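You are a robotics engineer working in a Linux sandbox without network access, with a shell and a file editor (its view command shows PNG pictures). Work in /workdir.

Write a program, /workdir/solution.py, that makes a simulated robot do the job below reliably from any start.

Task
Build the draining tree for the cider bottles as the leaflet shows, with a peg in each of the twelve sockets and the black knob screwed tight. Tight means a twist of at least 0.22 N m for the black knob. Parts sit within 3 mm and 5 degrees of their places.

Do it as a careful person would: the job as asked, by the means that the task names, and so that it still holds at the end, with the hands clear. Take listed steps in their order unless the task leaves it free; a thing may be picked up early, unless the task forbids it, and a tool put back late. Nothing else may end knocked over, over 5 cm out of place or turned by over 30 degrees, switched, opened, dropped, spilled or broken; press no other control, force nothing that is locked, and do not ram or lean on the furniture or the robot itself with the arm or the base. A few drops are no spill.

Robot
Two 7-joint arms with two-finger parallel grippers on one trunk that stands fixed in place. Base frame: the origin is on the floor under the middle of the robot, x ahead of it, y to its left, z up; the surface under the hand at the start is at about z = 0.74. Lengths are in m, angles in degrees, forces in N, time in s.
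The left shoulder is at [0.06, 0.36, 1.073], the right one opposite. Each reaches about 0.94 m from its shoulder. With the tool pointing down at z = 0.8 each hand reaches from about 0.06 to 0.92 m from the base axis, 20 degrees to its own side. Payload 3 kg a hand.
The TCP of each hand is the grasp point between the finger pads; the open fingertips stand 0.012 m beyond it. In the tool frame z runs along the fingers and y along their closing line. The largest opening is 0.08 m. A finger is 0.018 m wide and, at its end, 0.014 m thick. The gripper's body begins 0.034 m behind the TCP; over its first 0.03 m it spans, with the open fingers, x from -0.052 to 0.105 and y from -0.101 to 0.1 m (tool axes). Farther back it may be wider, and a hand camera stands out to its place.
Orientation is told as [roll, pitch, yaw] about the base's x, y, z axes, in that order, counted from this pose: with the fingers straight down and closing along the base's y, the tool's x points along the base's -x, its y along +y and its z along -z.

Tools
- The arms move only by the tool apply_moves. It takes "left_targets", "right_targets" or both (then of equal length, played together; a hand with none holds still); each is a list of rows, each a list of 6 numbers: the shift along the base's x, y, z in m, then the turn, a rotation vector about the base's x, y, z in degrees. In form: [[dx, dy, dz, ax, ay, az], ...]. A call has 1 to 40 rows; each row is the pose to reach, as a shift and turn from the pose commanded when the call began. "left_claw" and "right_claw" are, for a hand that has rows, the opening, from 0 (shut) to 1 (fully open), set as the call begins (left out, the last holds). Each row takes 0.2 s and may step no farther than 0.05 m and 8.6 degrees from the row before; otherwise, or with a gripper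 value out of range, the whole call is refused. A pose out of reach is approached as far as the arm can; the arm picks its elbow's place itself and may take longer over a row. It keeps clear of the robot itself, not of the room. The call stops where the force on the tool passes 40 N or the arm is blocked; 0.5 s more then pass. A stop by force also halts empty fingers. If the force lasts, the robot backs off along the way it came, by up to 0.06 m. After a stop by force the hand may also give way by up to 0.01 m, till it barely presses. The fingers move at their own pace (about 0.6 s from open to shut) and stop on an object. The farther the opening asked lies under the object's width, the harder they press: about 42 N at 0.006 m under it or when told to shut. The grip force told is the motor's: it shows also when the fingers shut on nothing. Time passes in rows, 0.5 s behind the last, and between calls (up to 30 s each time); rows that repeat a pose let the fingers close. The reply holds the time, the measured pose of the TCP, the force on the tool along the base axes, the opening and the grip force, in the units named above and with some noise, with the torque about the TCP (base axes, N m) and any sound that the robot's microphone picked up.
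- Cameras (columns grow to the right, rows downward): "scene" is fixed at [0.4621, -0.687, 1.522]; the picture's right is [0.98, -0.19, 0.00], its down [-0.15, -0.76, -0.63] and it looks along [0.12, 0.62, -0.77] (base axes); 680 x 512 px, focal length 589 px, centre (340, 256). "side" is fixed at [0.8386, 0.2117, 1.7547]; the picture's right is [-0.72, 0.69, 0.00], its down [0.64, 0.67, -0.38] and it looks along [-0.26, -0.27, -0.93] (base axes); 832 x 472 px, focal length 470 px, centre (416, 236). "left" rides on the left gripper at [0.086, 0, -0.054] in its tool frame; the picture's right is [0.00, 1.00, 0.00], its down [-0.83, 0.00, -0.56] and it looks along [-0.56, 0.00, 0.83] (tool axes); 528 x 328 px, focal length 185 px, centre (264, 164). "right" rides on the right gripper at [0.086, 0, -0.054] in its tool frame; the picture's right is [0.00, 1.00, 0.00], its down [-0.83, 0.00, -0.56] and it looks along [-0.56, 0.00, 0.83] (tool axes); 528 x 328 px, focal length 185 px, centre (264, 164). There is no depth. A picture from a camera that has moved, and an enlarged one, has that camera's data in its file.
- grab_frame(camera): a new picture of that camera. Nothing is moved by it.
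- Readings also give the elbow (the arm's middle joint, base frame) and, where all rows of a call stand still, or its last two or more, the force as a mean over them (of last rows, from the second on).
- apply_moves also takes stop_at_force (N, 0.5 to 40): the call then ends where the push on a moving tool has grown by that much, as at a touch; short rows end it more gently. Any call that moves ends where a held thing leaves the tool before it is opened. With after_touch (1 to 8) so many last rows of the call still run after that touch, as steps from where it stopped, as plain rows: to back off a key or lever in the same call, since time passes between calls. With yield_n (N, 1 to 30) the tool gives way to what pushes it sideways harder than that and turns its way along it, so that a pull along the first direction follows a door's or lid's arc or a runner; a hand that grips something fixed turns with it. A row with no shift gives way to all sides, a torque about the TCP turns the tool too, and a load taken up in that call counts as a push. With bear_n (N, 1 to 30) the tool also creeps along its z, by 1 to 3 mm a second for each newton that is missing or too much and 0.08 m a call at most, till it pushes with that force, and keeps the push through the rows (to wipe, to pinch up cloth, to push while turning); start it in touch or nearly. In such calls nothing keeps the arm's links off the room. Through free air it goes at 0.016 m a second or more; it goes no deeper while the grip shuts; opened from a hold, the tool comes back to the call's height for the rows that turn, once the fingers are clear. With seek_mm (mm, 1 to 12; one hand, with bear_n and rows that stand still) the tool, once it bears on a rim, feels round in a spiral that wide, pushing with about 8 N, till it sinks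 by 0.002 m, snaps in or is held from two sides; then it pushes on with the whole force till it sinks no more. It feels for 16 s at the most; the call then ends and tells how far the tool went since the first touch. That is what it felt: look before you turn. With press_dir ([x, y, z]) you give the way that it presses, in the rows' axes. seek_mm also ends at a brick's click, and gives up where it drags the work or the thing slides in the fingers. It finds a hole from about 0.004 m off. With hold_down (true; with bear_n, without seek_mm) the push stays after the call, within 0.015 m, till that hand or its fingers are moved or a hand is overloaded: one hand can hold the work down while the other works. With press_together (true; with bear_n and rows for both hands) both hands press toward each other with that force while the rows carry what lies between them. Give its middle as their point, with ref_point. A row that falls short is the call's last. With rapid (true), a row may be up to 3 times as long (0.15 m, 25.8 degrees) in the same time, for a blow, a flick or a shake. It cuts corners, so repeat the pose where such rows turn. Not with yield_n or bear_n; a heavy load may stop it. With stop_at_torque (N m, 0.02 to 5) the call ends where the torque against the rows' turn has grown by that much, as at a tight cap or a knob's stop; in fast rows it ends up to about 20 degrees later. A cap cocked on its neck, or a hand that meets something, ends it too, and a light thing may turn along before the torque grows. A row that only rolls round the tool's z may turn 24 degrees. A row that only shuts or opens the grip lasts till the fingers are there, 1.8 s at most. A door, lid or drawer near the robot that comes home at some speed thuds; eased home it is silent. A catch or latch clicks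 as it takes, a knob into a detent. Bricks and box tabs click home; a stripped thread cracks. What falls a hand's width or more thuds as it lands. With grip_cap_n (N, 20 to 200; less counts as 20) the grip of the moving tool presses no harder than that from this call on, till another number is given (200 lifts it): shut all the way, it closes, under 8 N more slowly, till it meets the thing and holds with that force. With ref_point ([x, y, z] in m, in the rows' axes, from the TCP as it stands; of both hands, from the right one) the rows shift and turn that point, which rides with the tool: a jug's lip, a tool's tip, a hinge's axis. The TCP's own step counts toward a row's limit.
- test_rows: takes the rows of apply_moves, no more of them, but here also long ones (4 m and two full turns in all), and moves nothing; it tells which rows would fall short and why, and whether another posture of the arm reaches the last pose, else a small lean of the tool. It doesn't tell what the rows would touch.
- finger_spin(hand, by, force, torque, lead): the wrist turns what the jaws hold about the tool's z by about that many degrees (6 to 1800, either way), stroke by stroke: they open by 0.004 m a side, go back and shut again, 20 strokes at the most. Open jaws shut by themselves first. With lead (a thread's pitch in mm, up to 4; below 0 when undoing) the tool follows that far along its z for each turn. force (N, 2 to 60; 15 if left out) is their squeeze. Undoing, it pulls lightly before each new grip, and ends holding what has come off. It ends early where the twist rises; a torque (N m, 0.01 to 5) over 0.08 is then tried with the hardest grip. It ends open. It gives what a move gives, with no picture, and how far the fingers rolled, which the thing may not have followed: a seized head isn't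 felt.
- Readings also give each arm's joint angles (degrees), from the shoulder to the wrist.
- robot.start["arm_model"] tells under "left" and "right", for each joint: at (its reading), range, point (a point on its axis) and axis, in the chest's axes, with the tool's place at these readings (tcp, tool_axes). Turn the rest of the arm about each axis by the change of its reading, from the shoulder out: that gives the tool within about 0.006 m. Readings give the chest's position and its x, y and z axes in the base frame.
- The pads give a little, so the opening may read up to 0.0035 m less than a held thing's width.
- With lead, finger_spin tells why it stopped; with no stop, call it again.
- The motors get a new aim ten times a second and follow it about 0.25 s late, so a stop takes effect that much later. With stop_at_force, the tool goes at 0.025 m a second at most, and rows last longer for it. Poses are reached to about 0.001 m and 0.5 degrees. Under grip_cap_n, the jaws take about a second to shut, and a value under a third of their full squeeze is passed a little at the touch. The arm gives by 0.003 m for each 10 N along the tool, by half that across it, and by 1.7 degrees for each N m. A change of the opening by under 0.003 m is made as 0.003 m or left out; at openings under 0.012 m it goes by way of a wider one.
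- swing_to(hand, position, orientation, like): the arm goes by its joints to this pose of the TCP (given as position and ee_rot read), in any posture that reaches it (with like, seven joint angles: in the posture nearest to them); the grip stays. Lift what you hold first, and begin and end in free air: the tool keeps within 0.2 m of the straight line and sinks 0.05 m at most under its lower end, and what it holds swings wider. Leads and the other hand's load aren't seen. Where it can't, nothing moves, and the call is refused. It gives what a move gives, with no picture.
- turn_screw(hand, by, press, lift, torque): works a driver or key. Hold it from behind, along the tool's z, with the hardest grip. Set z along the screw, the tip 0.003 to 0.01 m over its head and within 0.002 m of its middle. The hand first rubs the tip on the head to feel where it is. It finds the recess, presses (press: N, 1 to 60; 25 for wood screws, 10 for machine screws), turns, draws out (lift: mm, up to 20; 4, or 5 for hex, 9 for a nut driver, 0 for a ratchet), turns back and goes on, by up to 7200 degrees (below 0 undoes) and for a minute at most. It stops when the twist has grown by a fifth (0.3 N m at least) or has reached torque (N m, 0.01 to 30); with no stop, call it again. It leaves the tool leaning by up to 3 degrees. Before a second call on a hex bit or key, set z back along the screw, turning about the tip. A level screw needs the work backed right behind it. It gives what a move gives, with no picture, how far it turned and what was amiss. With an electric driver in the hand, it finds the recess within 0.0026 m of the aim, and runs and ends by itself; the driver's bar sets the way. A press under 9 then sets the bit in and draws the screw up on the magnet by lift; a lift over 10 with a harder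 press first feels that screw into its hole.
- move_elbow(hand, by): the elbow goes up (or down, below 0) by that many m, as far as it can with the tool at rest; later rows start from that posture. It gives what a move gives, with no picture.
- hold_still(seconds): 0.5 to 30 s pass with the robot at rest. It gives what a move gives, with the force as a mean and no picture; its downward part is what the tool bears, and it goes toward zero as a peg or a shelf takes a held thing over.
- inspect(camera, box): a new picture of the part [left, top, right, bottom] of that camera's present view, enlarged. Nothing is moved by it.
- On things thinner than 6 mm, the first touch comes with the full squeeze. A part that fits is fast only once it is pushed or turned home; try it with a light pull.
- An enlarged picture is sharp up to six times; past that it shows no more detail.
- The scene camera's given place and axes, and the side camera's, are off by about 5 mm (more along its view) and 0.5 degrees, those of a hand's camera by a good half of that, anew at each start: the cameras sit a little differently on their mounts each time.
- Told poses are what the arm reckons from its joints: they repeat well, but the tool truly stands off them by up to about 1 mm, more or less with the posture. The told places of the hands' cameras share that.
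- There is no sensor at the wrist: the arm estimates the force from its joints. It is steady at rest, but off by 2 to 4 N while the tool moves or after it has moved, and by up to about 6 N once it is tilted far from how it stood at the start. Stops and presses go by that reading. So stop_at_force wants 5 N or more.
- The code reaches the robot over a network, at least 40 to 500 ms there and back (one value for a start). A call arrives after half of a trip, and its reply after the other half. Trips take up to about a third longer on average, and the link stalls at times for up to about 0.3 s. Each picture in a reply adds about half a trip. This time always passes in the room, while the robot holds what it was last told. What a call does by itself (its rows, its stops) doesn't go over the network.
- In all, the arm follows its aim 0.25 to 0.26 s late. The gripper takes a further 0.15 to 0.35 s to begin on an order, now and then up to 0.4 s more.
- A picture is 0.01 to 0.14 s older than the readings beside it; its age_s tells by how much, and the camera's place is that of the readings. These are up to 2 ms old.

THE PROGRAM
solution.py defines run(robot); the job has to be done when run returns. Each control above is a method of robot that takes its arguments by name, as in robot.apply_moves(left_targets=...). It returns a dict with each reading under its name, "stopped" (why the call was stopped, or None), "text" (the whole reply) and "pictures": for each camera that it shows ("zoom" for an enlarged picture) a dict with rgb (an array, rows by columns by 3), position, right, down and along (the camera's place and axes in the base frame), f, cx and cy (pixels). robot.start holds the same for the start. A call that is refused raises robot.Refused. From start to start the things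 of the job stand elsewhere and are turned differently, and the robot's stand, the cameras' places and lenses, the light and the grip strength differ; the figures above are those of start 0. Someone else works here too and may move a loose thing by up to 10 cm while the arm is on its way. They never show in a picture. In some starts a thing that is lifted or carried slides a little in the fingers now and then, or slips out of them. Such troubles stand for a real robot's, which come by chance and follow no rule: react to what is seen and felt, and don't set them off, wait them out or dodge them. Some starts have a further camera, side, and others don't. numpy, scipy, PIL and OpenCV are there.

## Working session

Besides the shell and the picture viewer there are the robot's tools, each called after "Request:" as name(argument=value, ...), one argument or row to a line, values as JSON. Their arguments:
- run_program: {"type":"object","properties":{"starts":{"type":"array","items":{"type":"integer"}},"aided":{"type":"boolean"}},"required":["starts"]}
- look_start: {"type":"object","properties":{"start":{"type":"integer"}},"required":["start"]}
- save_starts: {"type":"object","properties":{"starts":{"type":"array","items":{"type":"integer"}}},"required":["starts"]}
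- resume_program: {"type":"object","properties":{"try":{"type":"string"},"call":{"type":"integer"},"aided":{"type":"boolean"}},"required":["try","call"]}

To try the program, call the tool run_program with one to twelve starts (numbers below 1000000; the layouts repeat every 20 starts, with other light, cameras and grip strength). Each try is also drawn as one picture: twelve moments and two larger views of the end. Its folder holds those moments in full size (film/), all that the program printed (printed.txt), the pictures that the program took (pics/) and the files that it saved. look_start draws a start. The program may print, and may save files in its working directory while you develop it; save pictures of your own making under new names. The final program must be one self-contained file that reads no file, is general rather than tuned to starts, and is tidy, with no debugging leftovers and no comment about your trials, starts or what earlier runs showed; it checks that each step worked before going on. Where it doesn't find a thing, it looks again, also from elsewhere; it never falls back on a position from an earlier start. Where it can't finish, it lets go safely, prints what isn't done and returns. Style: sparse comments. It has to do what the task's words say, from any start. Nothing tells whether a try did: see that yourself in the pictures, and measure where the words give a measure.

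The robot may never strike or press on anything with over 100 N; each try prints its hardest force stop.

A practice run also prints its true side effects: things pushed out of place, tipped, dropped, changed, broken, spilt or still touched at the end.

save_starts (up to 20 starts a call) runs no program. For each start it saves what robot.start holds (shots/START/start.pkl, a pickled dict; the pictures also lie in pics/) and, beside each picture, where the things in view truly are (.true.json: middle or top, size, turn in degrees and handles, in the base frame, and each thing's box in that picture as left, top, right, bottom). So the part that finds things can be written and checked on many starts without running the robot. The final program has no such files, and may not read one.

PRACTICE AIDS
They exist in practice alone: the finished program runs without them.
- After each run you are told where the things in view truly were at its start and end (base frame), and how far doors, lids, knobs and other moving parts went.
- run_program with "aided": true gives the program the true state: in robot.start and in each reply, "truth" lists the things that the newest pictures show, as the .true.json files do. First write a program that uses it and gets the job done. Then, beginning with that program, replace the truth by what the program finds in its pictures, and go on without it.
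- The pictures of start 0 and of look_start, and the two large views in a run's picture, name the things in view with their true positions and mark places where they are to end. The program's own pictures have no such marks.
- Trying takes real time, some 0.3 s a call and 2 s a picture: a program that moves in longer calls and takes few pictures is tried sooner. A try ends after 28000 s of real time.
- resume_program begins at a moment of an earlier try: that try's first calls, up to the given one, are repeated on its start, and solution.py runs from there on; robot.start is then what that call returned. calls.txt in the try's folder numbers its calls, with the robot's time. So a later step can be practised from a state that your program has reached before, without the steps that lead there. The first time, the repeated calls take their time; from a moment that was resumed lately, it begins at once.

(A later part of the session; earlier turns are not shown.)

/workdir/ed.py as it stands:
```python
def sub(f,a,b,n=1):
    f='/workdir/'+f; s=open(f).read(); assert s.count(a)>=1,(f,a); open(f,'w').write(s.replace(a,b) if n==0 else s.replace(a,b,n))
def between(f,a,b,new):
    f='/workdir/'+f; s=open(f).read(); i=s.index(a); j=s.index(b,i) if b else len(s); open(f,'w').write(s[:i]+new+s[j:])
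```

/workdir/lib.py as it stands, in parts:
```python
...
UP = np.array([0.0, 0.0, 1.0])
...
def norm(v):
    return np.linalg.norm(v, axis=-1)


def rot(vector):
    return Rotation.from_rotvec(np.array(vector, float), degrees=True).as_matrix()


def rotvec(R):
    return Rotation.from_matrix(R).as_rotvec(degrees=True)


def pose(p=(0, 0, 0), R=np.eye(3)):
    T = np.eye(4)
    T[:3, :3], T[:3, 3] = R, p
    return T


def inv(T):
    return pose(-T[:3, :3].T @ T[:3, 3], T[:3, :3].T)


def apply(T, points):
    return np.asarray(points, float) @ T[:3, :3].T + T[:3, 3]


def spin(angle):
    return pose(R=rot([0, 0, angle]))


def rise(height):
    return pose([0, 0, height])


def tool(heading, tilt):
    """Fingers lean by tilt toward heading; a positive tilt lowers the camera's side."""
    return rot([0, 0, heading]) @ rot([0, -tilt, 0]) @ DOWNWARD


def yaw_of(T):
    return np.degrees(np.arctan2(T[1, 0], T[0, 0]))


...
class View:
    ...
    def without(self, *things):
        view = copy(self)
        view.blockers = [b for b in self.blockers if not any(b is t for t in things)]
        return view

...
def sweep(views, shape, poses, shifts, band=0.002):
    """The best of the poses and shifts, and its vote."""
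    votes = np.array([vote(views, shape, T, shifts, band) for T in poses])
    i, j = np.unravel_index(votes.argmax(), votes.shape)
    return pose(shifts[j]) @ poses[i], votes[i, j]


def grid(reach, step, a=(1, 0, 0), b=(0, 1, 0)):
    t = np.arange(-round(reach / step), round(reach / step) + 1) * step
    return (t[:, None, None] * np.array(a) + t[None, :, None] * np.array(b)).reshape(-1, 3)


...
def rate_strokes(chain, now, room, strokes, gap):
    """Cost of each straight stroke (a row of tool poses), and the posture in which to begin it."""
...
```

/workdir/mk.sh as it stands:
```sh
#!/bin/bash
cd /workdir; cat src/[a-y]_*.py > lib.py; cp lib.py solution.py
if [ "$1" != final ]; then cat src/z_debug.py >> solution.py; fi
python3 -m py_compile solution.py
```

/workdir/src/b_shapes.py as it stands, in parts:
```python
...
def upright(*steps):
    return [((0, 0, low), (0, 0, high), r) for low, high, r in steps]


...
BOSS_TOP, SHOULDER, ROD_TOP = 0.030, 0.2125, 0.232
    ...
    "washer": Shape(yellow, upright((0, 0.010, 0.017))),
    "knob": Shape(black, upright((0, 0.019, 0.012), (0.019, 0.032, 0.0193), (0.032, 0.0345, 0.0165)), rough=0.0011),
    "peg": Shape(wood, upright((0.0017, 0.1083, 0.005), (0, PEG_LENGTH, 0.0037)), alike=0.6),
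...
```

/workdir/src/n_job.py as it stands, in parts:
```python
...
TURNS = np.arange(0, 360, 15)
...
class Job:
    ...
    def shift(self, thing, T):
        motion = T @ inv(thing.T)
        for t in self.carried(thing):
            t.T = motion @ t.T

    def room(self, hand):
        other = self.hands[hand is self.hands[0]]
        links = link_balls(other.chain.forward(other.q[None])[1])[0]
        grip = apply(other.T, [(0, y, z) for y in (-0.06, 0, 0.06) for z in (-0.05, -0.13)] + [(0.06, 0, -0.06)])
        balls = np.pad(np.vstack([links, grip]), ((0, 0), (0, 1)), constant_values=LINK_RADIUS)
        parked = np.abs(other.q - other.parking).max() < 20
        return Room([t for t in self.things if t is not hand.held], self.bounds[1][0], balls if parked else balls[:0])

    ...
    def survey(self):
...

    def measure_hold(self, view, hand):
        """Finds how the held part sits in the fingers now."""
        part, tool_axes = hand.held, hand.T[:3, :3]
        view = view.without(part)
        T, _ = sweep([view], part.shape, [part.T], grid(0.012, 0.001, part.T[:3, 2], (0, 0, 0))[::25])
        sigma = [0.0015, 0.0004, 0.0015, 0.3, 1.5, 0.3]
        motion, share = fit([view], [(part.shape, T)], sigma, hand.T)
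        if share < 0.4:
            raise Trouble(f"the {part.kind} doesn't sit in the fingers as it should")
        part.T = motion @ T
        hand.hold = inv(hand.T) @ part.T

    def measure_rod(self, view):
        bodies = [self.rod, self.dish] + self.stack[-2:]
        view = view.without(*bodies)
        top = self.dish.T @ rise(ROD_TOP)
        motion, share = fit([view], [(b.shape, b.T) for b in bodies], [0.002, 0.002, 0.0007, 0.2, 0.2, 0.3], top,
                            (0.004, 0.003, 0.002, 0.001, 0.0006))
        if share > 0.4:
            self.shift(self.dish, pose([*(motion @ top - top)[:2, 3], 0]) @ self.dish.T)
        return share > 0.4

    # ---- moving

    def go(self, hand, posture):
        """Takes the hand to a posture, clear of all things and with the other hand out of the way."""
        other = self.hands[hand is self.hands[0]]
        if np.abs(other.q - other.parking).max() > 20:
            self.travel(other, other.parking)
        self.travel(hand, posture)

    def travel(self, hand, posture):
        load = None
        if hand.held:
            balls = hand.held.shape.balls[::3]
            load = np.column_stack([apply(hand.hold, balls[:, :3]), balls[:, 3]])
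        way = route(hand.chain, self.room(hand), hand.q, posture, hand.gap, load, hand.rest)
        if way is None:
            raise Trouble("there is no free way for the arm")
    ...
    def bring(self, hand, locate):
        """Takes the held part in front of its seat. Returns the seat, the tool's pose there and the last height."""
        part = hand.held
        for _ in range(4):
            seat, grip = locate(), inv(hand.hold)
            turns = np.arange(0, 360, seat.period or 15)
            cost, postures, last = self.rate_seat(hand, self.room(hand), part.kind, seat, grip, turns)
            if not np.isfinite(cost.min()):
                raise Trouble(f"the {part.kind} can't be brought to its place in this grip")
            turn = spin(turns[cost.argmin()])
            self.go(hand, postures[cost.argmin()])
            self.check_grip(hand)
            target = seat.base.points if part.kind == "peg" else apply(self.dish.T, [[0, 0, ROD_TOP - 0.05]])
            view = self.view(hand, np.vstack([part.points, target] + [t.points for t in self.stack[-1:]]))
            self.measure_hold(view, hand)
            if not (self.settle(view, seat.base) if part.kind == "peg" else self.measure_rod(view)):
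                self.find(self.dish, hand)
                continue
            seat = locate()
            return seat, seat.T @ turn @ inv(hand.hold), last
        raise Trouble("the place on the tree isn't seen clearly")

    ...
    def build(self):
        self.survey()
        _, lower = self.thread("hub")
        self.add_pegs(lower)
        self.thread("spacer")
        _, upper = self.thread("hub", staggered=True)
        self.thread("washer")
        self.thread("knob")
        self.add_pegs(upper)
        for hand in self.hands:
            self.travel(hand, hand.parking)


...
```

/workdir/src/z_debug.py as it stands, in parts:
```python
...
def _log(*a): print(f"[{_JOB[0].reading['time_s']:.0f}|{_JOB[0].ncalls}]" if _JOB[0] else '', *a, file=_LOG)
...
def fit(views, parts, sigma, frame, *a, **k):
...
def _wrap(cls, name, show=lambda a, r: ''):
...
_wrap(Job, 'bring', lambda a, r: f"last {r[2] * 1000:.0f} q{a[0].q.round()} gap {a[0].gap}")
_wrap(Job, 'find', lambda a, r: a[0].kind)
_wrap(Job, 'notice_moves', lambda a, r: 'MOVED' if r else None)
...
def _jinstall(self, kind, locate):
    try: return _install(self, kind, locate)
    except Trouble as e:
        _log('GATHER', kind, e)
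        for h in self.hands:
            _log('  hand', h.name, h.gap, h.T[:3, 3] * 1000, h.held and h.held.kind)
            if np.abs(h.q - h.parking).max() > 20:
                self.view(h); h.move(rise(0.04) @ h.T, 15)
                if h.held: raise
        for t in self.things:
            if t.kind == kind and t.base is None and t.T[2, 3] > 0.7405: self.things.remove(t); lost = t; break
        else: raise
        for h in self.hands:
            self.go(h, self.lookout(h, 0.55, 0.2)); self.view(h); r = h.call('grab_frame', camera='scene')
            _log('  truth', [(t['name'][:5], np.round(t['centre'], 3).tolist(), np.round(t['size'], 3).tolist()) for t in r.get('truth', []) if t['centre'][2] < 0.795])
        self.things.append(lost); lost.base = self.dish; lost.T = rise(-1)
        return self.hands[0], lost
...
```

View /tmp/a.png

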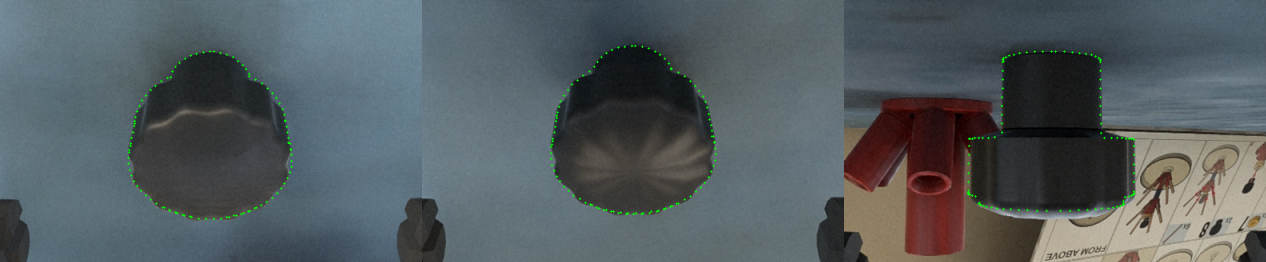

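```bash
cd /workdir && python3 - <<'E'
from ed import *
sub('src/b_shapes.py','upright((0, 0.019, 0.012), (0.019, 0.032, 0.0193), (0.032, 0.0345, 0.0165))','upright((0, 0.0192, 0.0119), (0.0192, 0.0318, 0.0194), (0.0318, 0.034, 0.017))')
f='src/n_job.py'
between(f,'    def measure_hold','    # ---- moving','''    def measure_hold(self, view, hand):
        """Finds how the held part sits in the fingers now."""
        part = hand.held
        view = view.without(part)
        sigma = [0.0015, 0.0004, 0.0015, 0.3, 1.5, 0.3]
        T = part.T
        motion, share = fit([view], [(part.shape, T)], sigma, hand.T)
        if share < 0.5:
            T2, _ = sweep([view], part.shape, [part.T], grid(0.012, 0.001, part.T[:3, 2], (0, 0, 0))[::25])
            motion2, share2 = fit([view], [(part.shape, T2)], sigma, hand.T)
            if share2 > share + 0.15:
                motion, T = motion2, T2
        part.T = motion @ T
        hand.hold = inv(hand.T) @ part.T

    def measure_rod(self, views, sigma, frame):
        """Fits the rod's top and tells whether it is there."""
        top = self.dish.T[:3, 3] + ROD_TOP * UP
        views = [view.without(self.rod) for view in views]
        motion, share = fit(views, [(self.rod.shape, self.rod.T)], sigma, pose(top, frame),
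                            (0.005, 0.003, 0.002, 0.001, 0.0006))
        if share > 0.4:
            self.shift(self.dish, pose((apply(motion, top) - top) * [1, 1, 0]) @ self.dish.T)
        return share > 0.4

    def sight_rod(self, hand):
        """Measures the rod's place from two sides, close up."""
        top = self.dish.T[:3, 3] + ROD_TOP * UP
        strokes = np.array([[pose(top + 0.035 * UP, tool(heading, 0))] for heading in TURNS])
        cost, postures = rate_strokes(hand.chain, hand.q, self.room(hand), strokes, hand.gap)
        first = (cost + np.roll(cost, -6)).argmin()
        views = []
        for k in (first, (first + 6) % len(TURNS)):
            self.go(hand, postures[k])
            views.append(self.view(hand, top + np.outer([0, -0.08], UP)))
        return self.measure_rod(views, [0.003, 0.003, 0.001, 0.5, 0.5, 1e-6], np.eye(3))

''')
sub(f,'else self.measure_rod(view)):','''else self.measure_rod([view], [1e-6, 0.001, 0.001, 0.5, 0.5, 1e-6], rot([0, 0, yaw_of(hand.T @ rise(0) @ spin(90)) - 90])) or True):''')
sub(f,'''        self.survey()
''','''        self.survey()
        self.sight_rod(self.hands[int(self.dish.T[1, 3] < 0)])
''')
sub('src/z_debug.py',"_wrap(Job, 'find'","""_mh = Job.measure_hold
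def _jmh(self, view, hand):
    H = hand.hold; _mh(self, view, hand); D = hand.hold @ inv(H)
    if norm(D[:3, 3]) > 0.0025 or norm(rotvec(D[:3, :3])) > 1.5: _log(f"SLID {hand.held.kind} {D[:3, 3] * 1000} {rotvec(D[:3, :3])}")
Job.measure_hold = _jmh
_wrap(Job, 'find'""")
sub('src/z_debug.py',"        self.things.append(lost); lost.base","        self.things.append(lost); lost.base")
E
./mk.sh; export OMP_NUM_THREADS=1 OPENBLAS_NUM_THREADS=1; python3 mock.py 3; grep 'measure_rod' mk/3/log.txt
```

```text
3  hub spacer hub washer knob pegs [6, 6] stagger 0.4 t=481 [481|317] real 69 cpu 69
[15|25]   fit#11 measure_rod rod share 1.00 d[ 0.9  0.9 -0.1] r[-0.1  0.1  0. ] at[561.5 131.6 739.9]
[29|37]   fit#14 measure_rod rod share 0.94 d[-0.   0.1 -0.1] r[-0.1  0.1  0. ] at[562.1 131.8 739.9]
[150|159]   fit#35 measure_rod rod share 0.99 d[ 0.   0.1 -0.2] r[-0.1 -0.1 -0. ] at[562.1 131.4 739.8]
[166|175]   fit#38 measure_rod rod share 0.97 d[ 0. -0. -0.] r[-0.1  0.  -0. ] at[561.5 131.6 740. ]
[182|190]   fit#41 measure_rod rod share 1.00 d[-0.  -0.  -0.2] r[-0.1  0.   0. ] at[561.5 132.3 739.8]
[197|206]   fit#44 measure_rod rod share 0.94 d[-0.  -0.1 -0.3] r[-0.  0. -0.] at[561.6 131.9 739.7]
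```

Request:
run_program(
  starts=[30,31,32,33,37,38,39,41,42,43],
)

```text
start 30: the program ran to its end; ended at 732 s after 347 calls; force stops 0; side effects: none; picture: runs/018_start30/film.png
truly, at the start (base frame, m): enamel drip dish middle [0.525, 0.085, 0.856], turned -4.0 degrees; six-socket hub middle [0.724, 0.225, 0.773], turned 88.0 degrees; tree peg middle [0.466, 0.393, 0.799], turned -78.0 degrees; tree peg middle [0.476, 0.346, 0.799], turned -78.0 degrees; tree peg middle [0.487, 0.3, 0.799], turned -78.0 degrees; tree peg middle [0.513, 0.403, 0.799], turned -78.0 degrees; tree peg middle [0.523, 0.357, 0.799], turned -78.0 degrees; tree peg middle [0.533, 0.31, 0.799], turned -78.0 degrees; six-socket hub middle [0.722, -0.193, 0.773], turned -15.0 degrees; tree peg middle [0.438, -0.119, 0.799], turned -90.0 degrees; tree peg middle [0.438, -0.167, 0.799], turned -90.0 degrees; tree peg middle [0.438, -0.215, 0.799], turned -90.0 degrees; tree peg middle [0.486, -0.119, 0.799], turned -90.0 degrees; tree peg middle [0.486, -0.167, 0.799], turned -90.0 degrees; tree peg middle [0.486, -0.215, 0.799], turned -90.0 degrees; blue spacer middle [0.409, 0.383, 0.762], turned -78.0 degrees
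truly, at the end (base frame, m): enamel drip dish middle [0.525, 0.085, 0.856], turned -4.0 degrees; six-socket hub middle [0.525, 0.085, 0.914], turned 29.0 degrees; tree peg middle [0.479, 0.06, 0.935], turned 145.0 degrees; tree peg middle [0.525, 0.033, 0.935], turned -111.0 degrees; tree peg middle [0.57, 0.111, 0.935], turned -61.0 degrees; tree peg middle [0.55, 0.039, 0.824], turned -170.0 degrees; tree peg middle [0.578, 0.084, 0.824], turned -73.0 degrees; tree peg middle [0.498, 0.04, 0.824], turned -142.0 degrees; six-socket hub middle [0.526, 0.085, 0.803], turned -2.0 degrees; tree peg middle [0.48, 0.112, 0.935], turned -85.0 degrees; tree peg middle [0.526, 0.138, 0.935], turned 22.0 degrees; tree peg middle [0.57, 0.058, 0.935], turned -96.0 degrees; tree peg middle [0.473, 0.086, 0.824], turned -177.0 degrees; tree peg middle [0.5, 0.131, 0.824], turned -19.0 degrees; tree peg middle [0.554, 0.129, 0.824], turned -30.0 degrees; blue spacer middle [0.526, 0.085, 0.858], turned -123.0 degrees

start 31: the program ran to its end; ended at 726 s after 324 calls; force stops 0; side effects: none; picture: runs/018_start31/film.png
truly, at the start (base frame, m): enamel drip dish middle [0.75, 0.006, 0.856], turned 97.0 degrees; six-socket hub middle [0.786, 0.245, 0.773], turned 136.0 degrees; tree peg middle [0.511, 0.293, 0.799], turned -101.0 degrees; tree peg middle [0.502, 0.246, 0.799], turned -101.0 degrees; tree peg middle [0.492, 0.199, 0.799], turned -101.0 degrees; tree peg middle [0.558, 0.284, 0.799], turned -101.0 degrees; tree peg middle [0.549, 0.237, 0.799], turned -101.0 degrees; tree peg middle [0.539, 0.19, 0.799], turned -101.0 degrees; six-socket hub middle [0.822, -0.233, 0.773], turned 135.0 degrees; tree peg middle [0.553,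 -0.173, 0.799], turned -119.0 degrees; tree peg middle [0.53, -0.215, 0.799], turned -119.0 degrees; tree peg middle [0.507, -0.257, 0.799], turned -119.0 degrees; tree peg middle [0.595, -0.196, 0.799], turned -119.0 degrees; tree peg middle [0.572, -0.238, 0.799], turned -119.0 degrees; tree peg middle [0.549, -0.28, 0.799], turned -119.0 degrees; blue spacer middle [0.579, 0.007, 0.762], turned 50.0 degrees
truly, at the end (base frame, m): enamel drip dish middle [0.75, 0.006, 0.856], turned 97.0 degrees; six-socket hub middle [0.75, 0.006, 0.914], turned 109.0 degrees; tree peg middle [0.799, 0.024, 0.824], turned -110.0 degrees; tree peg middle [0.783, 0.047, 0.935], turned -88.0 degrees; tree peg middle [0.698, 0.016, 0.935], turned -126.0 degrees; tree peg middle [0.759, 0.057, 0.824], turned -106.0 degrees; tree peg middle [0.701, -0.013, 0.824], turned -119.0 degrees; tree peg middle [0.733, 0.056, 0.935], turned -38.0 degrees; six-socket hub middle [0.75, 0.006, 0.803], turned 141.0 degrees; tree peg middle [0.716, -0.033, 0.935], turned -93.0 degrees; tree peg middle [0.767, -0.043, 0.935], turned -174.0 degrees; tree peg middle [0.791, -0.028, 0.824], turned -127.0 degrees; tree peg middle [0.801, -0.004, 0.935], turned 158.0 degrees; tree peg middle [0.709, 0.039, 0.824], turned -57.0 degrees; tree peg middle [0.742, -0.046, 0.824], turned -101.0 degrees; blue spacer middle [0.749, 0.006, 0.858], turned 51.0 degrees

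start 32: the program ran to its end; ended at 739 s after 325 calls; force stops 0; side effects: none; picture: runs/018_start32/film.png
truly, at the start (base frame, m): enamel drip dish middle [0.668, 0.005, 0.856], turned -77.0 degrees; six-socket hub middle [0.766, 0.224, 0.773], turned -7.0 degrees; tree peg middle [0.568, 0.282, 0.799], turned -90.0 degrees; tree peg middle [0.567, 0.234, 0.799], turned -90.0 degrees; tree peg middle [0.567, 0.186, 0.799], turned -90.0 degrees; tree peg middle [0.616, 0.282, 0.799], turned -90.0 degrees; tree peg middle [0.615, 0.234, 0.799], turned -90.0 degrees; tree peg middle [0.615, 0.186, 0.799], turned -90.0 degrees; six-socket hub middle [0.891, -0.267, 0.773], turned 11.0 degrees; tree peg middle [0.606, -0.176, 0.799], turned -81.0 degrees; tree peg middle [0.614, -0.223, 0.799], turned -81.0 degrees; tree peg middle [0.621, -0.271, 0.799], turned -81.0 degrees; tree peg middle [0.653, -0.168, 0.799], turned -81.0 degrees; tree peg middle [0.661, -0.216, 0.799], turned -81.0 degrees; tree peg middle [0.669, -0.263, 0.799], turned -81.0 degrees; blue spacer middle [0.499, 0.229, 0.762], turned -85.0 degrees
truly, at the end (base frame, m): enamel drip dish middle [0.668, 0.005, 0.856], turned -77.0 degrees; six-socket hub middle [0.668, 0.006, 0.914], turned -10.0 degrees; tree peg middle [0.718, 0.022, 0.824], turned -112.0 degrees; tree peg middle [0.678, 0.057, 0.824], turned -98.0 degrees; tree peg middle [0.619, -0.011, 0.824], turned -162.0 degrees; tree peg middle [0.702, 0.046, 0.935], turned -38.0 degrees; tree peg middle [0.616, 0.014, 0.935], turned -107.0 degrees; tree peg middle [0.72, -0.004, 0.935], turned -99.0 degrees; six-socket hub middle [0.668, 0.005, 0.803], turned 79.0 degrees; tree peg middle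 [0.628, 0.04, 0.824], turned 1.0 degrees; tree peg middle [0.686, -0.044, 0.935], turned -78.0 degrees; tree peg middle [0.708, -0.029, 0.824], turned -113.0 degrees; tree peg middle [0.659, -0.046, 0.824], turned -34.0 degrees; tree peg middle [0.65, 0.055, 0.935], turned -109.0 degrees; tree peg middle [0.635, -0.035, 0.935], turned -95.0 degrees; blue spacer middle [0.668, 0.005, 0.858], turned -138.0 degrees

start 33: the program ran to its end; ended at 618 s after 327 calls; force stops 0; side effects: none; picture: runs/018_start33/film.png
truly, at the start (base frame, m): enamel drip dish middle [0.49, 0.119, 0.856], turned -84.0 degrees; six-socket hub middle [0.601, 0.361, 0.773], turned -170.0 degrees; tree peg middle [0.416, 0.472, 0.799], turned -59.0 degrees; tree peg middle [0.441, 0.431, 0.799], turned -59.0 degrees; tree peg middle [0.466, 0.39, 0.799], turned -59.0 degrees; tree peg middle [0.458, 0.497, 0.799], turned -59.0 degrees; tree peg middle [0.482, 0.456, 0.799], turned -59.0 degrees; tree peg middle [0.507, 0.414, 0.799], turned -59.0 degrees; six-socket hub middle [0.329, -0.066, 0.773], turned 179.0 degrees; tree peg middle [0.433, -0.077, 0.799], turned -99.0 degrees; tree peg middle [0.426, -0.125, 0.799], turned -99.0 degrees; tree peg middle [0.419, -0.172, 0.799], turned -99.0 degrees; tree peg middle [0.481, -0.085, 0.799], turned -99.0 degrees; tree peg middle [0.473, -0.132, 0.799], turned -99.0 degrees; tree peg middle [0.466, -0.18, 0.799], turned -99.0 degrees; blue spacer middle [0.619, 0.453, 0.762], turned -31.0 degrees
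truly, at the end (base frame, m): enamel drip dish middle [0.49, 0.119, 0.856], turned -84.0 degrees; six-socket hub middle [0.491, 0.119, 0.803], turned -175.0 degrees; tree peg middle [0.442, 0.142, 0.935], turned -45.0 degrees; tree peg middle [0.446, 0.09, 0.935], turned -152.0 degrees; tree peg middle [0.494, 0.067, 0.935], turned -150.0 degrees; tree peg middle [0.533, 0.148, 0.935], turned -69.0 degrees; tree peg middle [0.461, 0.162, 0.824], turned 47.0 degrees; tree peg middle [0.543, 0.124, 0.824], turned -62.0 degrees; six-socket hub middle [0.49, 0.119, 0.914], turned -146.0 degrees; tree peg middle [0.537, 0.097, 0.935], turned -167.0 degrees; tree peg middle [0.486, 0.172, 0.935], turned -4.0 degrees; tree peg middle [0.439, 0.115, 0.824], turned 118.0 degrees; tree peg middle [0.469, 0.072, 0.824], turned -101.0 degrees; tree peg middle [0.513, 0.167, 0.824], turned -23.0 degrees; tree peg middle [0.521, 0.076, 0.824], turned -54.0 degrees; blue spacer middle [0.491, 0.119, 0.858], turned -61.0 degrees

start 37: the program ran to its end; ended at 565 s after 251 calls; force stops 0; side effects: bt peg10 is still touched; picture: runs/018_start37/film.png
truly, at the start (base frame, m): enamel drip dish middle [0.621, 0.054, 0.856], turned 78.0 degrees; six-socket hub middle [0.344, 0.196, 0.773], turned 44.0 degrees; tree peg middle [0.537, 0.403, 0.799], turned -88.0 degrees; tree peg middle [0.539, 0.355, 0.799], turned -88.0 degrees; tree peg middle [0.541, 0.307, 0.799], turned -88.0 degrees; tree peg middle [0.585, 0.405, 0.799], turned -88.0 degrees; tree peg middle [0.587, 0.357, 0.799], turned -88.0 degrees; tree peg middle [0.589, 0.309, 0.799], turned -88.0 degrees; six-socket hub middle [0.645, -0.311, 0.773], turned -158.0 degrees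; tree peg middle [0.377, -0.095, 0.799], turned -95.0 degrees; tree peg middle [0.373, -0.143, 0.799], turned -95.0 degrees; tree peg middle [0.369, -0.191, 0.799], turned -95.0 degrees; tree peg middle [0.425, -0.1, 0.799], turned -95.0 degrees; tree peg middle [0.421, -0.147, 0.799], turned -95.0 degrees; tree peg middle [0.416, -0.195, 0.799], turned -95.0 degrees; blue spacer middle [0.415, 0.317, 0.762], turned -28.0 degrees
truly, at the end (base frame, m): enamel drip dish middle [0.621, 0.054, 0.856], turned 78.0 degrees; six-socket hub middle [0.622, 0.054, 0.803], turned 25.0 degrees; tree peg middle [0.669, 0.077, 0.824], turned -113.0 degrees; tree peg middle [0.626, 0.107, 0.824], turned -28.0 degrees; tree peg middle [0.665, 0.025, 0.824], turned -148.0 degrees; tree peg middle [0.585, 0.405, 0.799], turned -88.0 degrees; tree peg middle [0.587, 0.357, 0.799], turned -88.0 degrees; tree peg middle [0.589, 0.309, 0.799], turned -88.0 degrees; six-socket hub middle [0.646, -0.321, 0.773], turned -151.0 degrees; tree peg middle [0.614, -0.26, 1.161], turned -60.0 degrees; tree peg middle [0.373, -0.143, 0.799], turned -95.0 degrees; tree peg middle [0.369, -0.191, 0.799], turned -95.0 degrees; tree peg middle [0.574, 0.032, 0.824], turned -44.0 degrees; tree peg middle [0.579, 0.084, 0.824], turned 114.0 degrees; tree peg middle [0.617, 0.002, 0.824], turned -131.0 degrees; blue spacer middle [0.621, 0.055, 0.858], turned -76.0 degrees
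CRASH

start 38: the program ran to its end; ended at 779 s after 323 calls; force stops 0; side effects: none; picture: runs/018_start38/film.png
truly, at the start (base frame, m): enamel drip dish middle [0.441, 0.064, 0.856], turned 94.0 degrees; six-socket hub middle [0.633, 0.466, 0.773], turned -127.0 degrees; tree peg middle [0.442, 0.346, 0.799], turned -102.0 degrees; tree peg middle [0.433, 0.299, 0.799], turned -102.0 degrees; tree peg middle [0.423, 0.252, 0.799], turned -102.0 degrees; tree peg middle [0.489, 0.336, 0.799], turned -102.0 degrees; tree peg middle [0.48, 0.289, 0.799], turned -102.0 degrees; tree peg middle [0.47, 0.242, 0.799], turned -102.0 degrees; six-socket hub middle [0.667, 0.004, 0.773], turned -56.0 degrees; tree peg middle [0.444, -0.139, 0.799], turned -81.0 degrees; tree peg middle [0.451, -0.187, 0.799], turned -81.0 degrees; tree peg middle [0.459, -0.234, 0.799], turned -81.0 degrees; tree peg middle [0.491, -0.132, 0.799], turned -81.0 degrees; tree peg middle [0.499, -0.179, 0.799], turned -81.0 degrees; tree peg middle [0.506, -0.227, 0.799], turned -81.0 degrees; blue spacer middle [0.419, 0.471, 0.762], turned 148.0 degrees
truly, at the end (base frame, m): enamel drip dish middle [0.441, 0.064, 0.856], turned 94.0 degrees; six-socket hub middle [0.441, 0.065, 0.914], turned -166.0 degrees; tree peg middle [0.455, 0.115, 0.935], turned -88.0 degrees; tree peg middle [0.477, 0.027, 0.935], turned -152.0 degrees; tree peg middle [0.39, 0.052, 0.935], turned -97.0 degrees; tree peg middle [0.478, 0.102, 0.824], turned -54.0 degrees; tree peg middle [0.457, 0.014, 0.824], turned -162.0 degrees; tree peg middle [0.406, 0.026, 0.824], turned 155.0 degrees; six-socket hub middle [0.442, 0.064, 0.803], turned -13.0 degrees; tree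 peg middle [0.404, 0.102, 0.935], turned -10.0 degrees; tree peg middle [0.427, 0.014, 0.935], turned -158.0 degrees; tree peg middle [0.426, 0.115, 0.824], turned -9.0 degrees; tree peg middle [0.492, 0.077, 0.935], turned -75.0 degrees; tree peg middle [0.391, 0.076, 0.824], turned 53.0 degrees; tree peg middle [0.493, 0.052, 0.824], turned -101.0 degrees; blue spacer middle [0.441, 0.064, 0.858], turned 102.0 degrees

start 39: the program ran to its end; ended at 655 s after 303 calls; force stops 0; side effects: bt peg00 is still touched; picture: runs/018_start39/film.png
truly, at the start (base frame, m): enamel drip dish middle [0.473, 0.097, 0.856], turned -106.0 degrees; six-socket hub middle [0.637, 0.324, 0.773], turned 134.0 degrees; tree peg middle [0.422, 0.422, 0.799], turned -104.0 degrees; tree peg middle [0.411, 0.376, 0.799], turned -104.0 degrees; tree peg middle [0.4, 0.329, 0.799], turned -104.0 degrees; tree peg middle [0.469, 0.411, 0.799], turned -104.0 degrees; tree peg middle [0.458, 0.364, 0.799], turned -104.0 degrees; tree peg middle [0.446, 0.318, 0.799], turned -104.0 degrees; six-socket hub middle [0.576, -0.121, 0.773], turned -103.0 degrees; tree peg middle [0.351, -0.117, 0.799], turned -115.0 degrees; tree peg middle [0.331, -0.161, 0.799], turned -115.0 degrees; tree peg middle [0.31, -0.204, 0.799], turned -115.0 degrees; tree peg middle [0.394, -0.138, 0.799], turned -115.0 degrees; tree peg middle [0.374, -0.181, 0.799], turned -115.0 degrees; tree peg middle [0.354, -0.225, 0.799], turned -115.0 degrees; blue spacer middle [0.667, 0.485, 0.762], turned 110.0 degrees
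truly, at the end (base frame, m): enamel drip dish middle [0.473, 0.097, 0.856], turned -106.0 degrees; six-socket hub middle [0.473, 0.097, 0.914], turned 90.0 degrees; tree peg middle [0.284, 0.353, 0.994], turned -51.0 degrees; tree peg middle [0.428, 0.123, 0.935], turned -48.0 degrees; tree peg middle [0.473, 0.044, 0.935], turned -160.0 degrees; tree peg middle [0.501, 0.143, 0.824], turned -54.0 degrees; tree peg middle [0.519, 0.123, 0.935], turned -148.0 degrees; tree peg middle [0.526, 0.096, 0.824], turned -161.0 degrees; six-socket hub middle [0.474, 0.097, 0.803], turned -121.0 degrees; tree peg middle [0.421, 0.099, 0.824], turned 142.0 degrees; tree peg middle [0.474, 0.149, 0.935], turned -53.0 degrees; tree peg middle [0.518, 0.07, 0.935], turned -95.0 degrees; tree peg middle [0.5, 0.052, 0.824], turned -50.0 degrees; tree peg middle [0.448, 0.143, 0.824], turned -81.0 degrees; tree peg middle [0.447, 0.052, 0.824], turned -141.0 degrees; blue spacer middle [0.473, 0.097, 0.858], turned 65.0 degrees
CRASH

start 41: the program ran to its end; ended at 673 s after 328 calls; force stops 0; side effects: none; picture: runs/018_start41/film.png
truly, at the start (base frame, m): enamel drip dish middle [0.5, 0.054, 0.856], turned -117.0 degrees; six-socket hub middle [0.703, 0.317, 0.773], turned -52.0 degrees; tree peg middle [0.532, 0.372, 0.799], turned -92.0 degrees; tree peg middle [0.531, 0.324, 0.799], turned -92.0 degrees; tree peg middle [0.529, 0.276, 0.799], turned -92.0 degrees; tree peg middle [0.58, 0.371, 0.799], turned -92.0 degrees; tree peg middle [0.579, 0.323, 0.799], turned -92.0 degrees; tree peg middle [0.577, 0.275, 0.799], turned -92.0 degrees; six-socket hub middle [0.662, -0.205, 0.773], turned -22.0 degrees; tree peg middle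 [0.487, -0.204, 0.799], turned -89.0 degrees; tree peg middle [0.487, -0.252, 0.799], turned -89.0 degrees; tree peg middle [0.488, -0.3, 0.799], turned -89.0 degrees; tree peg middle [0.535, -0.203, 0.799], turned -89.0 degrees; tree peg middle [0.535, -0.251, 0.799], turned -89.0 degrees; tree peg middle [0.536, -0.299, 0.799], turned -89.0 degrees; blue spacer middle [0.359, 0.238, 0.762], turned 32.0 degrees
truly, at the end (base frame, m): enamel drip dish middle [0.5, 0.054, 0.856], turned -117.0 degrees; six-socket hub middle [0.5, 0.054, 0.914], turned -92.0 degrees; tree peg middle [0.529, 0.098, 0.824], turned -80.0 degrees; tree peg middle [0.546, 0.079, 0.935], turned -99.0 degrees; tree peg middle [0.473, 0.009, 0.824], turned 166.0 degrees; tree peg middle [0.525, 0.007, 0.824], turned -80.0 degrees; tree peg middle [0.498, 0.002, 0.935], turned -164.0 degrees; tree peg middle [0.453, 0.03, 0.935], turned 163.0 degrees; six-socket hub middle [0.501, 0.054, 0.803], turned -3.0 degrees; tree peg middle [0.544, 0.026, 0.935], turned -97.0 degrees; tree peg middle [0.502, 0.107, 0.935], turned -73.0 degrees; tree peg middle [0.553, 0.051, 0.824], turned -163.0 degrees; tree peg middle [0.448, 0.056, 0.824], turned 106.0 degrees; tree peg middle [0.476, 0.1, 0.824], turned 4.0 degrees; tree peg middle [0.455, 0.082, 0.935], turned 8.0 degrees; blue spacer middle [0.5, 0.054, 0.858], turned 30.0 degrees

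start 42: the program ran to its end; ended at 722 s after 330 calls; force stops 0; side effects: none; picture: runs/018_start42/film.png
truly, at the start (base frame, m): enamel drip dish middle [0.685, -0.008, 0.856], turned 98.0 degrees; six-socket hub middle [0.828, 0.21, 0.773], turned -9.0 degrees; tree peg middle [0.629, 0.326, 0.799], turned -64.0 degrees; tree peg middle [0.65, 0.283, 0.799], turned -64.0 degrees; tree peg middle [0.671, 0.24, 0.799], turned -64.0 degrees; tree peg middle [0.672, 0.347, 0.799], turned -64.0 degrees; tree peg middle [0.693, 0.304, 0.799], turned -64.0 degrees; tree peg middle [0.714, 0.261, 0.799], turned -64.0 degrees; six-socket hub middle [0.721, -0.198, 0.773], turned 98.0 degrees; tree peg middle [0.497, -0.197, 0.799], turned -112.0 degrees; tree peg middle [0.479, -0.241, 0.799], turned -112.0 degrees; tree peg middle [0.461, -0.286, 0.799], turned -112.0 degrees; tree peg middle [0.542, -0.215, 0.799], turned -112.0 degrees; tree peg middle [0.523, -0.259, 0.799], turned -112.0 degrees; tree peg middle [0.505, -0.304, 0.799], turned -112.0 degrees; blue spacer middle [0.641, 0.152, 0.762], turned -111.0 degrees
truly, at the end (base frame, m): enamel drip dish middle [0.685, -0.008, 0.856], turned 98.0 degrees; six-socket hub middle [0.685, -0.007, 0.914], turned -44.0 degrees; tree peg middle [0.723, 0.029, 0.824], turned -35.0 degrees; tree peg middle [0.648, -0.044, 0.824], turned -135.0 degrees; tree peg middle [0.736, 0.007, 0.935], turned -76.0 degrees; tree peg middle [0.698, 0.044, 0.935], turned -28.0 degrees; tree peg middle [0.635, 0.006, 0.824], turned 116.0 degrees; tree peg middle [0.635, -0.021, 0.935], turned -89.0 degrees; six-socket hub middle [0.686, -0.008, 0.803], turned 104.0 degrees; tree peg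 middle [0.648, 0.03, 0.935], turned -111.0 degrees; tree peg middle [0.672, -0.058, 0.935], turned -153.0 degrees; tree peg middle [0.722, -0.044, 0.935], turned -176.0 degrees; tree peg middle [0.672, 0.043, 0.824], turned 12.0 degrees; tree peg middle [0.699, -0.058, 0.824], turned -172.0 degrees; tree peg middle [0.736, -0.022, 0.824], turned -147.0 degrees; blue spacer middle [0.686, -0.008, 0.858], turned -96.0 degrees

start 43: the program ran to its end; ended at 143 s after 102 calls; force stops 0; side effects: none; picture: runs/018_start43/film.png
truly, at the start (base frame, m): enamel drip dish middle [0.562, 0.131, 0.856], turned -10.0 degrees; six-socket hub middle [0.542, 0.391, 0.773], turned 77.0 degrees; tree peg middle [0.304, 0.397, 0.799], turned -75.0 degrees; tree peg middle [0.316, 0.351, 0.799], turned -75.0 degrees; tree peg middle [0.329, 0.304, 0.799], turned -75.0 degrees; tree peg middle [0.351, 0.409, 0.799], turned -75.0 degrees; tree peg middle [0.363, 0.363, 0.799], turned -75.0 degrees; tree peg middle [0.375, 0.317, 0.799], turned -75.0 degrees; six-socket hub middle [0.543, -0.308, 0.773], turned -115.0 degrees; tree peg middle [0.406, -0.045, 0.799], turned -125.0 degrees; tree peg middle [0.378, -0.084, 0.799], turned -125.0 degrees; tree peg middle [0.35, -0.123, 0.799], turned -125.0 degrees; tree peg middle [0.445, -0.072, 0.799], turned -125.0 degrees; tree peg middle [0.417, -0.111, 0.799], turned -125.0 degrees; tree peg middle [0.389, -0.151, 0.799], turned -125.0 degrees; blue spacer middle [0.694, 0.308, 0.762], turned 50.0 degrees
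truly, at the end (base frame, m): enamel drip dish middle [0.562, 0.131, 0.856], turned -10.0 degrees; six-socket hub middle [0.542, 0.391, 0.773], turned 77.0 degrees; tree peg middle [0.304, 0.397, 0.799], turned -75.0 degrees; tree peg middle [0.316, 0.351, 0.799], turned -75.0 degrees; tree peg middle [0.329, 0.304, 0.799], turned -75.0 degrees; tree peg middle [0.351, 0.409, 0.799], turned -75.0 degrees; tree peg middle [0.363, 0.363, 0.799], turned -75.0 degrees; tree peg middle [0.375, 0.317, 0.799], turned -75.0 degrees; six-socket hub middle [0.562, 0.13, 0.803], turned -84.0 degrees; tree peg middle [0.406, -0.045, 0.799], turned -125.0 degrees; tree peg middle [0.378, -0.084, 0.799], turned -125.0 degrees; tree peg middle [0.35, -0.123, 0.799], turned -125.0 degrees; tree peg middle [0.604, 0.161, 0.824], turned -61.0 degrees; tree peg middle [0.649, 0.006, 0.745], turned -74.0 degrees; tree peg middle [0.389, -0.151, 0.799], turned -125.0 degrees; blue spacer middle [0.694, 0.308, 0.762], turned 50.0 degrees
CRASH
```

```bash
cd /workdir; cat > lg.sh <<'E'
#!/bin/bash
# condensed log: anomalies only
for d in "$@"; do echo "== $d"; grep -v 'grip gap\|\] plan \|\] survey\|bring last \|finger_spin  \[\|rose to the torque\|apply_moves stopped in row [0-9]* ([a-z]* hand): the force on the tool changed\|feed left -\?[0-3]\.' $d/log.txt | awk '!/fit#/ || /share 0\.[0-4]/' | sed 's/  */ /g' | cut -c1-${W:-170}; done
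E
./lg.sh runs/018_start*
```

```text
== runs/018_start30
[276|173] fit#36 settle hub share 0.00 d[ 0. -0. 0.] r[ 0. 0. -0.] at[715.8 215.3 740. ]
[281|177] find hub cpu 1.0
[281|177] pick again cpu 1.4
[346|216] fit#44 settle knob share 0.41 d[ 0.8 0.1 -0. ] r[ 0. 0. -0.] at[ 525. -280.7 740. ]
[351|220] find knob cpu 0.4
[351|220] pick again cpu 0.6
[732|347] real 813 cpu 48
== runs/018_start31
[717|319] feed left 4.0 F[-3.8, 0.0, 1.7] cpu 0.0
[726|324] real 787 cpu 47
== runs/018_start32
[693|299] fit#59 settle hub share 0.48 d[ 0.7 -0.7 -0. ] r[ 0. -0. 1.4] at[668.2 4.5 881. ]
[739|325] real 778 cpu 45
== runs/018_start33
[9|13] fit#3 settle dish share 0.09 d[-1.4 0.1 0. ] r[0. 0. 0.] at[396.9 -83.9 740. ]
[9|14] fit#4 settle dish share 0.09 d[ 0.6 0. -0. ] r[-0. 0. -0.] at[394.4 -96. 740. ]
[9|15] fit#5 settle dish share 0.00 d[0. 0. 0.] r[0. 0. 0.] at[430.4 432.5 740. ]
[24|26] find dish cpu 0.3
[281|201] fit#45 settle knob share 0.11 d[-0.7 0.4 -0. ] r[-0. -0. 0.] at[676.4 21.3 740. ]
[285|205] find knob cpu 0.4
[285|205] pick again cpu 0.7
[618|327] real 724 cpu 44
== runs/018_start37
[57|39] fit#13 measure_hold hub share 0.47 d[0. 0.1 0.5] r[ 0. -0.7 0. ] at[621.3 55.1 997. ]
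[57|39] fit#14 measure_hold hub share 0.46 d[-0.8 0.1 0.1] r[-0. -0.7 0. ] at[621.3 55.3 997. ]
[284|174] right apply_moves stopped in row 4 (right hand): the held thing left the tool; the commanded p[ 643.1 -312.3 874.1] gap 0.0
[284|174] pick: TROUBLE the hub isn't in the fingers
[284|174] GATHER hub the hub isn't in the fingers
[284|174] hand left 0.0252 [ 270.5 620. 1160. ] None
[284|174] hand right 0.0 [ 643.1 -312.3 874.1] None
[294|180] truth []
[300|184] truth []
[323|198] feed left -6.1 F[2.0, -2.5, -0.4] cpu 0.0
[534|231] fit#46 settle hub share 0.00 d[-0. -0. -0.] r[0. 0. 0.] at[ -7.3 -7.4 881. ]
[538|234] find dish cpu 0.3
[542|236] fit#49 settle hub share 0.00 d[ 0. 0. -0.] r[0. 0. 0.] at[ -7.6 -6.8 881. ]
[546|239] find dish cpu 0.3
[550|241] fit#52 settle hub share 0.00 d[0. 0. 0.] r[0. 0. 0.] at[ -7.9 -7.1 881. ]
[554|244] find dish cpu 0.3
[558|246] fit#55 settle hub share 0.00 d[0. 0. 0.] r[0. 0. 0.] at[ -8.5 -7.9 881. ]
[562|249] find dish cpu 0.2
[562|249] bring: TROUBLE the place on the tree isn't seen clearly
[562|249] GATHER peg the place on the tree isn't seen clearly
[562|249] hand left 0.0252 [ 270. 620.9 1160.4] None
[562|249] hand right 0.0092 [ 630.1 -260.3 1150. ] peg
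[565|251] CRASH bring:1191 < insert:1213 < install:1241 < _jinstall:1356 < add_pegs:1261 < build:1272 < run:1278 < run:1342 Trouble("the place on the tree isn't seen clea
[565|251] real 616 cpu 37
== runs/018_start38
[137|70] posture off [ 3.6 -1.1 4.7 137.6 22.2 37. 30.6] [24.781318484260748, -1.1624502061331663, -16.47617679767129, 137.54011628787018, 21.343246482890557, 37.09468635
[268|139] posture off [ 42.7 2.9 23.5 131.5 -48.9 50.8 -6. ] [54.85445010526724, 2.613054893055524, 11.108770221147676, 131.76545484279933, -48.38603171750662, 50.1688973
[779|323] real 794 cpu 46
== runs/018_start39
[132|82] fit#21 settle block share 0.47 d[-1.9 -1. -0. ] r[ 0. -0. 0.1] at[ 351.9 -174.6 740. ]
[603|270] posture off [ 48.3 -2. -10.9 136.6 52.9 33.5 25.7] [32.76941418512565, -1.8876386855341145, 4.43336149457722, 136.41960475631538, 53.232533608176766, 34.1180473
[655|301] CRASH _answer:53 < call:67 < call:804 < _hcall:1308 < follow:815 < <genexpr>:843 < swing:843 < travel:1098 < go:1087 < bring:1181 < insert:1213 < install:1241 <
[655|301] real 691 cpu 45
== runs/018_start41
[557|249] fit#50 settle hub share 0.49 d[-0.2 0.4 -0. ] r[-0. -0. -0.1] at[499.6 54. 881. ]
[657|317] posture off [ 13.6 1.2 -1.4 124.7 -23.6 39.1 26. ] [25.987542656007445, 1.174702601510857, -13.994210636418227, 124.9486799658195, -23.218151690406536, 38.72795
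[673|328] real 733 cpu 42
== runs/018_start42
[618|263] SLID peg [0.7 0.4 0.1] [0. 1.5 0. ]
[648|281] posture off [ 9.8 -1.7 3.8 134.4 27.6 29.8 12.2] [29.82650998997878, -1.7173205910486375, -16.110816756162727, 134.32633160944553, 26.019969631796542, 29.620224
[722|328] real 746 cpu 45
== runs/018_start43
[124|88] feed left 12.0 F[2.3, -1.1, -2.1] cpu 0.1
[140|100] left swing_to stopped (left hand): the held thing left the tool; the commanded pose is no ['heard: thud'] p[598. -12.9 886.7] gap 0.0
[140|100] posture off [31.9 43.3 2.4 79. 2.4 78.7 54.7] [24.55856590748673, 57.88518522315789, -0.04967250759879313, 52.23780951147062, -0.08602810583863285, 104.94535980
[140|100] bring: TROUBLE the arm was stopped on its way
[140|100] GATHER peg the arm was stopped on its way
[140|100] hand left 0.0 [598. -12.9 886.7] peg
[143|102] CRASH swing:845 < travel:1098 < go:1087 < bring:1181 < insert:1213 < install:1241 < _jinstall:1356 < add_pegs:1261 < build:1267 < run:1278 < run:1342 Trouble('t
[143|102] real 183 cpu 18
```

```bash
cd /workdir && r=runs/018_start; c(){ sed 's/  */ /g' | cut -c1-200; }; grep 'survey\|settle hub.* 740\|plan hub' ${r}30/log.txt | c; echo; grep 'knob' ${r}33/log.txt | c | head -8; echo; tail -32 ${r}43/log.txt | head -26| c; echo; tail -4 ${r}39/log.txt | sed 's/  */ /g' | cut -c150-700; grep -B5 'left the tool' ${r}37/log.txt | c; cat ${r}43/printed.txt | tail -3; ls ${r}43/pics | tail -4
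```

```text
[10|16] fit#6 settle hub share 0.86 d[-0.4 1. -0. ] r[0. 0. 1.7] at[723.3 222.8 740. ]
[10|17] fit#7 settle hub share 0.86 d[-0.4 -0.1 -0. ] r[-0. 0.1 -1.6] at[ 719.9 -193.6 740. ]
[10|20] survey (array([ 0.3, -0.6]), array([1. , 0.7])) leaflet[810. 148.] dish[523.3 82.8] rod[523.3 82.8] block[498.9 350.2] block[ 460.5 -165.9] hub[723.3 222.8] hub[ 719.9 -193.6] spacer[407.8 381
[32|25] plan hub right cost 5.24 lean 55 at[ 719.9 -193.6 740. ] q[ -4. 54. 7. 69. 41. 89. -130.] cpu 1.8
[45|32] fit#12 settle hub share 0.80 d[ 0.9 1.2 -0. ] r[ 0. 0. -1.] at[ 721.2 -192.1 740. ]
[262|165] plan hub left cost 2.61 lean 0 at[723.3 222.8 740. ] q[12. 34. 0. 97. -0. 49. -6.] cpu 1.8
[276|173] fit#36 settle hub share 0.00 d[ 0. -0. 0.] r[ 0. 0. -0.] at[715.8 215.3 740. ]
[281|177] fit#37 settle hub share 0.85 d[-0.7 -0.1 -0. ] r[-0.1 0. 0.9] at[733.7 314.3 740. ]
[281|177] plan hub left cost 2.21 lean 0 at[733.7 314.3 740. ] q[ 4. 34. 0. 98. -0. 49. -29.] cpu 1.9
[289|182] fit#38 settle hub share 0.97 d[-0.9 -0.1 -0. ] r[-0.1 0.1 0.4] at[732.9 316.8 740. ]

[9|22] fit#12 settle knob share 0.81 d[-0.5 1.4 -0. ] r[-0. -0. -0.] at[669.5 25.4 740. ]
[24|26] survey (array([ 0.3, -0.5]), array([1.1, 0.8])) leaflet[730. 104.] dish[491.5 119. ] rod[491.5 119. ] block[463.4 443.8] block[ 450.8 -128.4] hub[602.4 361.2] hub[330.4 -66. ] spacer[621. 453.
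[269|194] plan knob right cost 0.94 lean 0 at[669.5 25.4 740. ] q[32. 42. 1. 84. -1. 55. 48.] cpu 0.5
[281|201] fit#45 settle knob share 0.11 d[-0.7 0.4 -0. ] r[-0. -0. 0.] at[676.4 21.3 740. ]
[285|205] fit#46 settle knob share 0.81 d[-0.3 0. -0. ] r[ 0. 0. -0.] at[588.7 -13.9 740. ]
[285|205] find knob cpu 0.4
[285|205] plan knob right cost 0.67 lean 0 at[588.7 -13.9 740. ] q[ 24. 28. 10. 109. -7. 44. -53.] cpu 0.5
[291|210] fit#47 settle knob share 0.67 d[-0.2 -1.5 -0. ] r[-0. -0. -0.] at[587. -13.8 740. ]

[66|42] plan peg left cost 0.87 lean 0 at[447.3 -72.5 744. ] q[ 44. 20. 4. 121. -2. 39. 44.] cpu 1.1
[80|51] fit#15 settle block share 0.83 d[-0.3 0.9 0. ] r[-0. 0. -0.1] at[397.7 -97.6 740. ]
[83|53] grip gap 0.0092
[88|57] fit#16 measure_hold peg share 0.77 d[-1.1 0.1 0.4] r[-0. -1. 0.] at[607.5 157.9 822.7]
[88|57] fit#17 settle hub share 0.65 d[-0.6 0.6 -0. ] r[-0. -0. 1.4] at[563.5 131.1 770. ]
[88|57] bring last 0 q[10. 40. 0. 86. 22. 83. 62.] gap 0.0092 cpu 0.6
[92|60] left apply_moves stopped in row 5 (left hand): the force on the tool changed by as much as w p[625.8 174.7 863. ] gap 0.0092
[94|62] left apply_moves stopped in row 3 (left hand): the force on the tool changed by as much as w p[624.9 176.3 862.4] gap 0.0092
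[97|64] left apply_moves stopped in row 3 (left hand): the force on the tool changed by as much as w p[625.3 174.4 863.3] gap 0.0092
[99|66] left apply_moves stopped in row 3 (left hand): the force on the tool changed by as much as w p[626. 173.8 863.1] gap 0.0092
[101|68] left apply_moves stopped in row 3 (left hand): the force on the tool changed by as much as w p[626.8 174.1 862.3] gap 0.0092
[104|70] left apply_moves stopped in row 3 (left hand): the force on the tool changed by as much as w p[626.2 175.5 862.1] gap 0.0092
[106|72] left apply_moves stopped in row 3 (left hand): the force on the tool changed by as much as w p[625.5 175.4 862.5] gap 0.0092
[108|74] left apply_moves stopped in row 3 (left hand): the force on the tool changed by as much as w p[623.9 176.3 862.8] gap 0.0092
[110|76] left apply_moves stopped in row 3 (left hand): the force on the tool changed by as much as w p[624.8 174.2 863.3] gap 0.0092
[113|78] left apply_moves stopped in row 3 (left hand): the force on the tool changed by as much as w p[625.6 172.6 863.5] gap 0.0092
[115|80] left apply_moves stopped in row 3 (left hand): the force on the tool changed by as much as w p[626.9 172.2 862.7] gap 0.0092
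[117|82] left apply_moves stopped in row 3 (left hand): the force on the tool changed by as much as w p[626.9 173.7 862.2] gap 0.0092
[119|84] left apply_moves stopped in row 3 (left hand): the force on the tool changed by as much as w p[627.4 176. 861.3] gap 0.0092
[122|86] left apply_moves stopped in row 3 (left hand): the force on the tool changed by as much as w p[626.3 176.8 861.2] gap 0.0092
[124|88] left apply_moves stopped in row 3 (left hand): the force on the tool changed by as much as w p[624.8 177.4 861.6] gap 0.0092
[124|88] feed left 12.0 F[2.3, -1.1, -2.1] cpu 0.1
[126|90] plan peg left cost 0.31 lean 0 at[ 417.3 -111.5 744. ] q[ 49. 22. 4. 118. -2. 40. 79.] cpu 0.9
[133|96] fit#18 settle block share 0.78 d[ 0.5 -0.3 0. ] r[-0.1 -0.1 -0.1] at[398.2 -97.3 740. ]
[137|98] grip gap 0.0092
[140|100] left swing_to stopped (left hand): the held thing left the tool; the commanded pose is no ['heard: thud'] p[598. -12.9 886.7] gap 0.0



1213 < install:1241 < _jinstall:1356 < add_pegs:1261 < build:1272 < run:1278 < run:1342 Refused('row 1 steps farther than a row can; nothing moved')

[263|161] bring last 66 q[36. 28. 0. 84. 0. 67. 96.] gap 0.0254 cpu 0.6
[270|164] feed left -0.3 F[2.2, -3.2, -0.2] cpu 0.0
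[273|166] plan hub right cost 1.88 lean 0 at[ 643.1 -312. 740. ] q[ 5. 21. -0. 120. 0. 40. 88.] cpu 1.4
[279|171] fit#37 settle hub share 0.86 d[ 0.9 -0. -0. ] r[-0. 0.1 -0.1] at[ 643.9 -311.7 740. ]
[283|173] grip gap 0.0248
[284|174] right apply_moves stopped in row 4 (right hand): the held thing left the tool; the commanded p[ 643.1 -312.3 874.1] gap 0.0
CRASH
116_zoom.json
116_zoom.png
122_left.json
122_left.png
```

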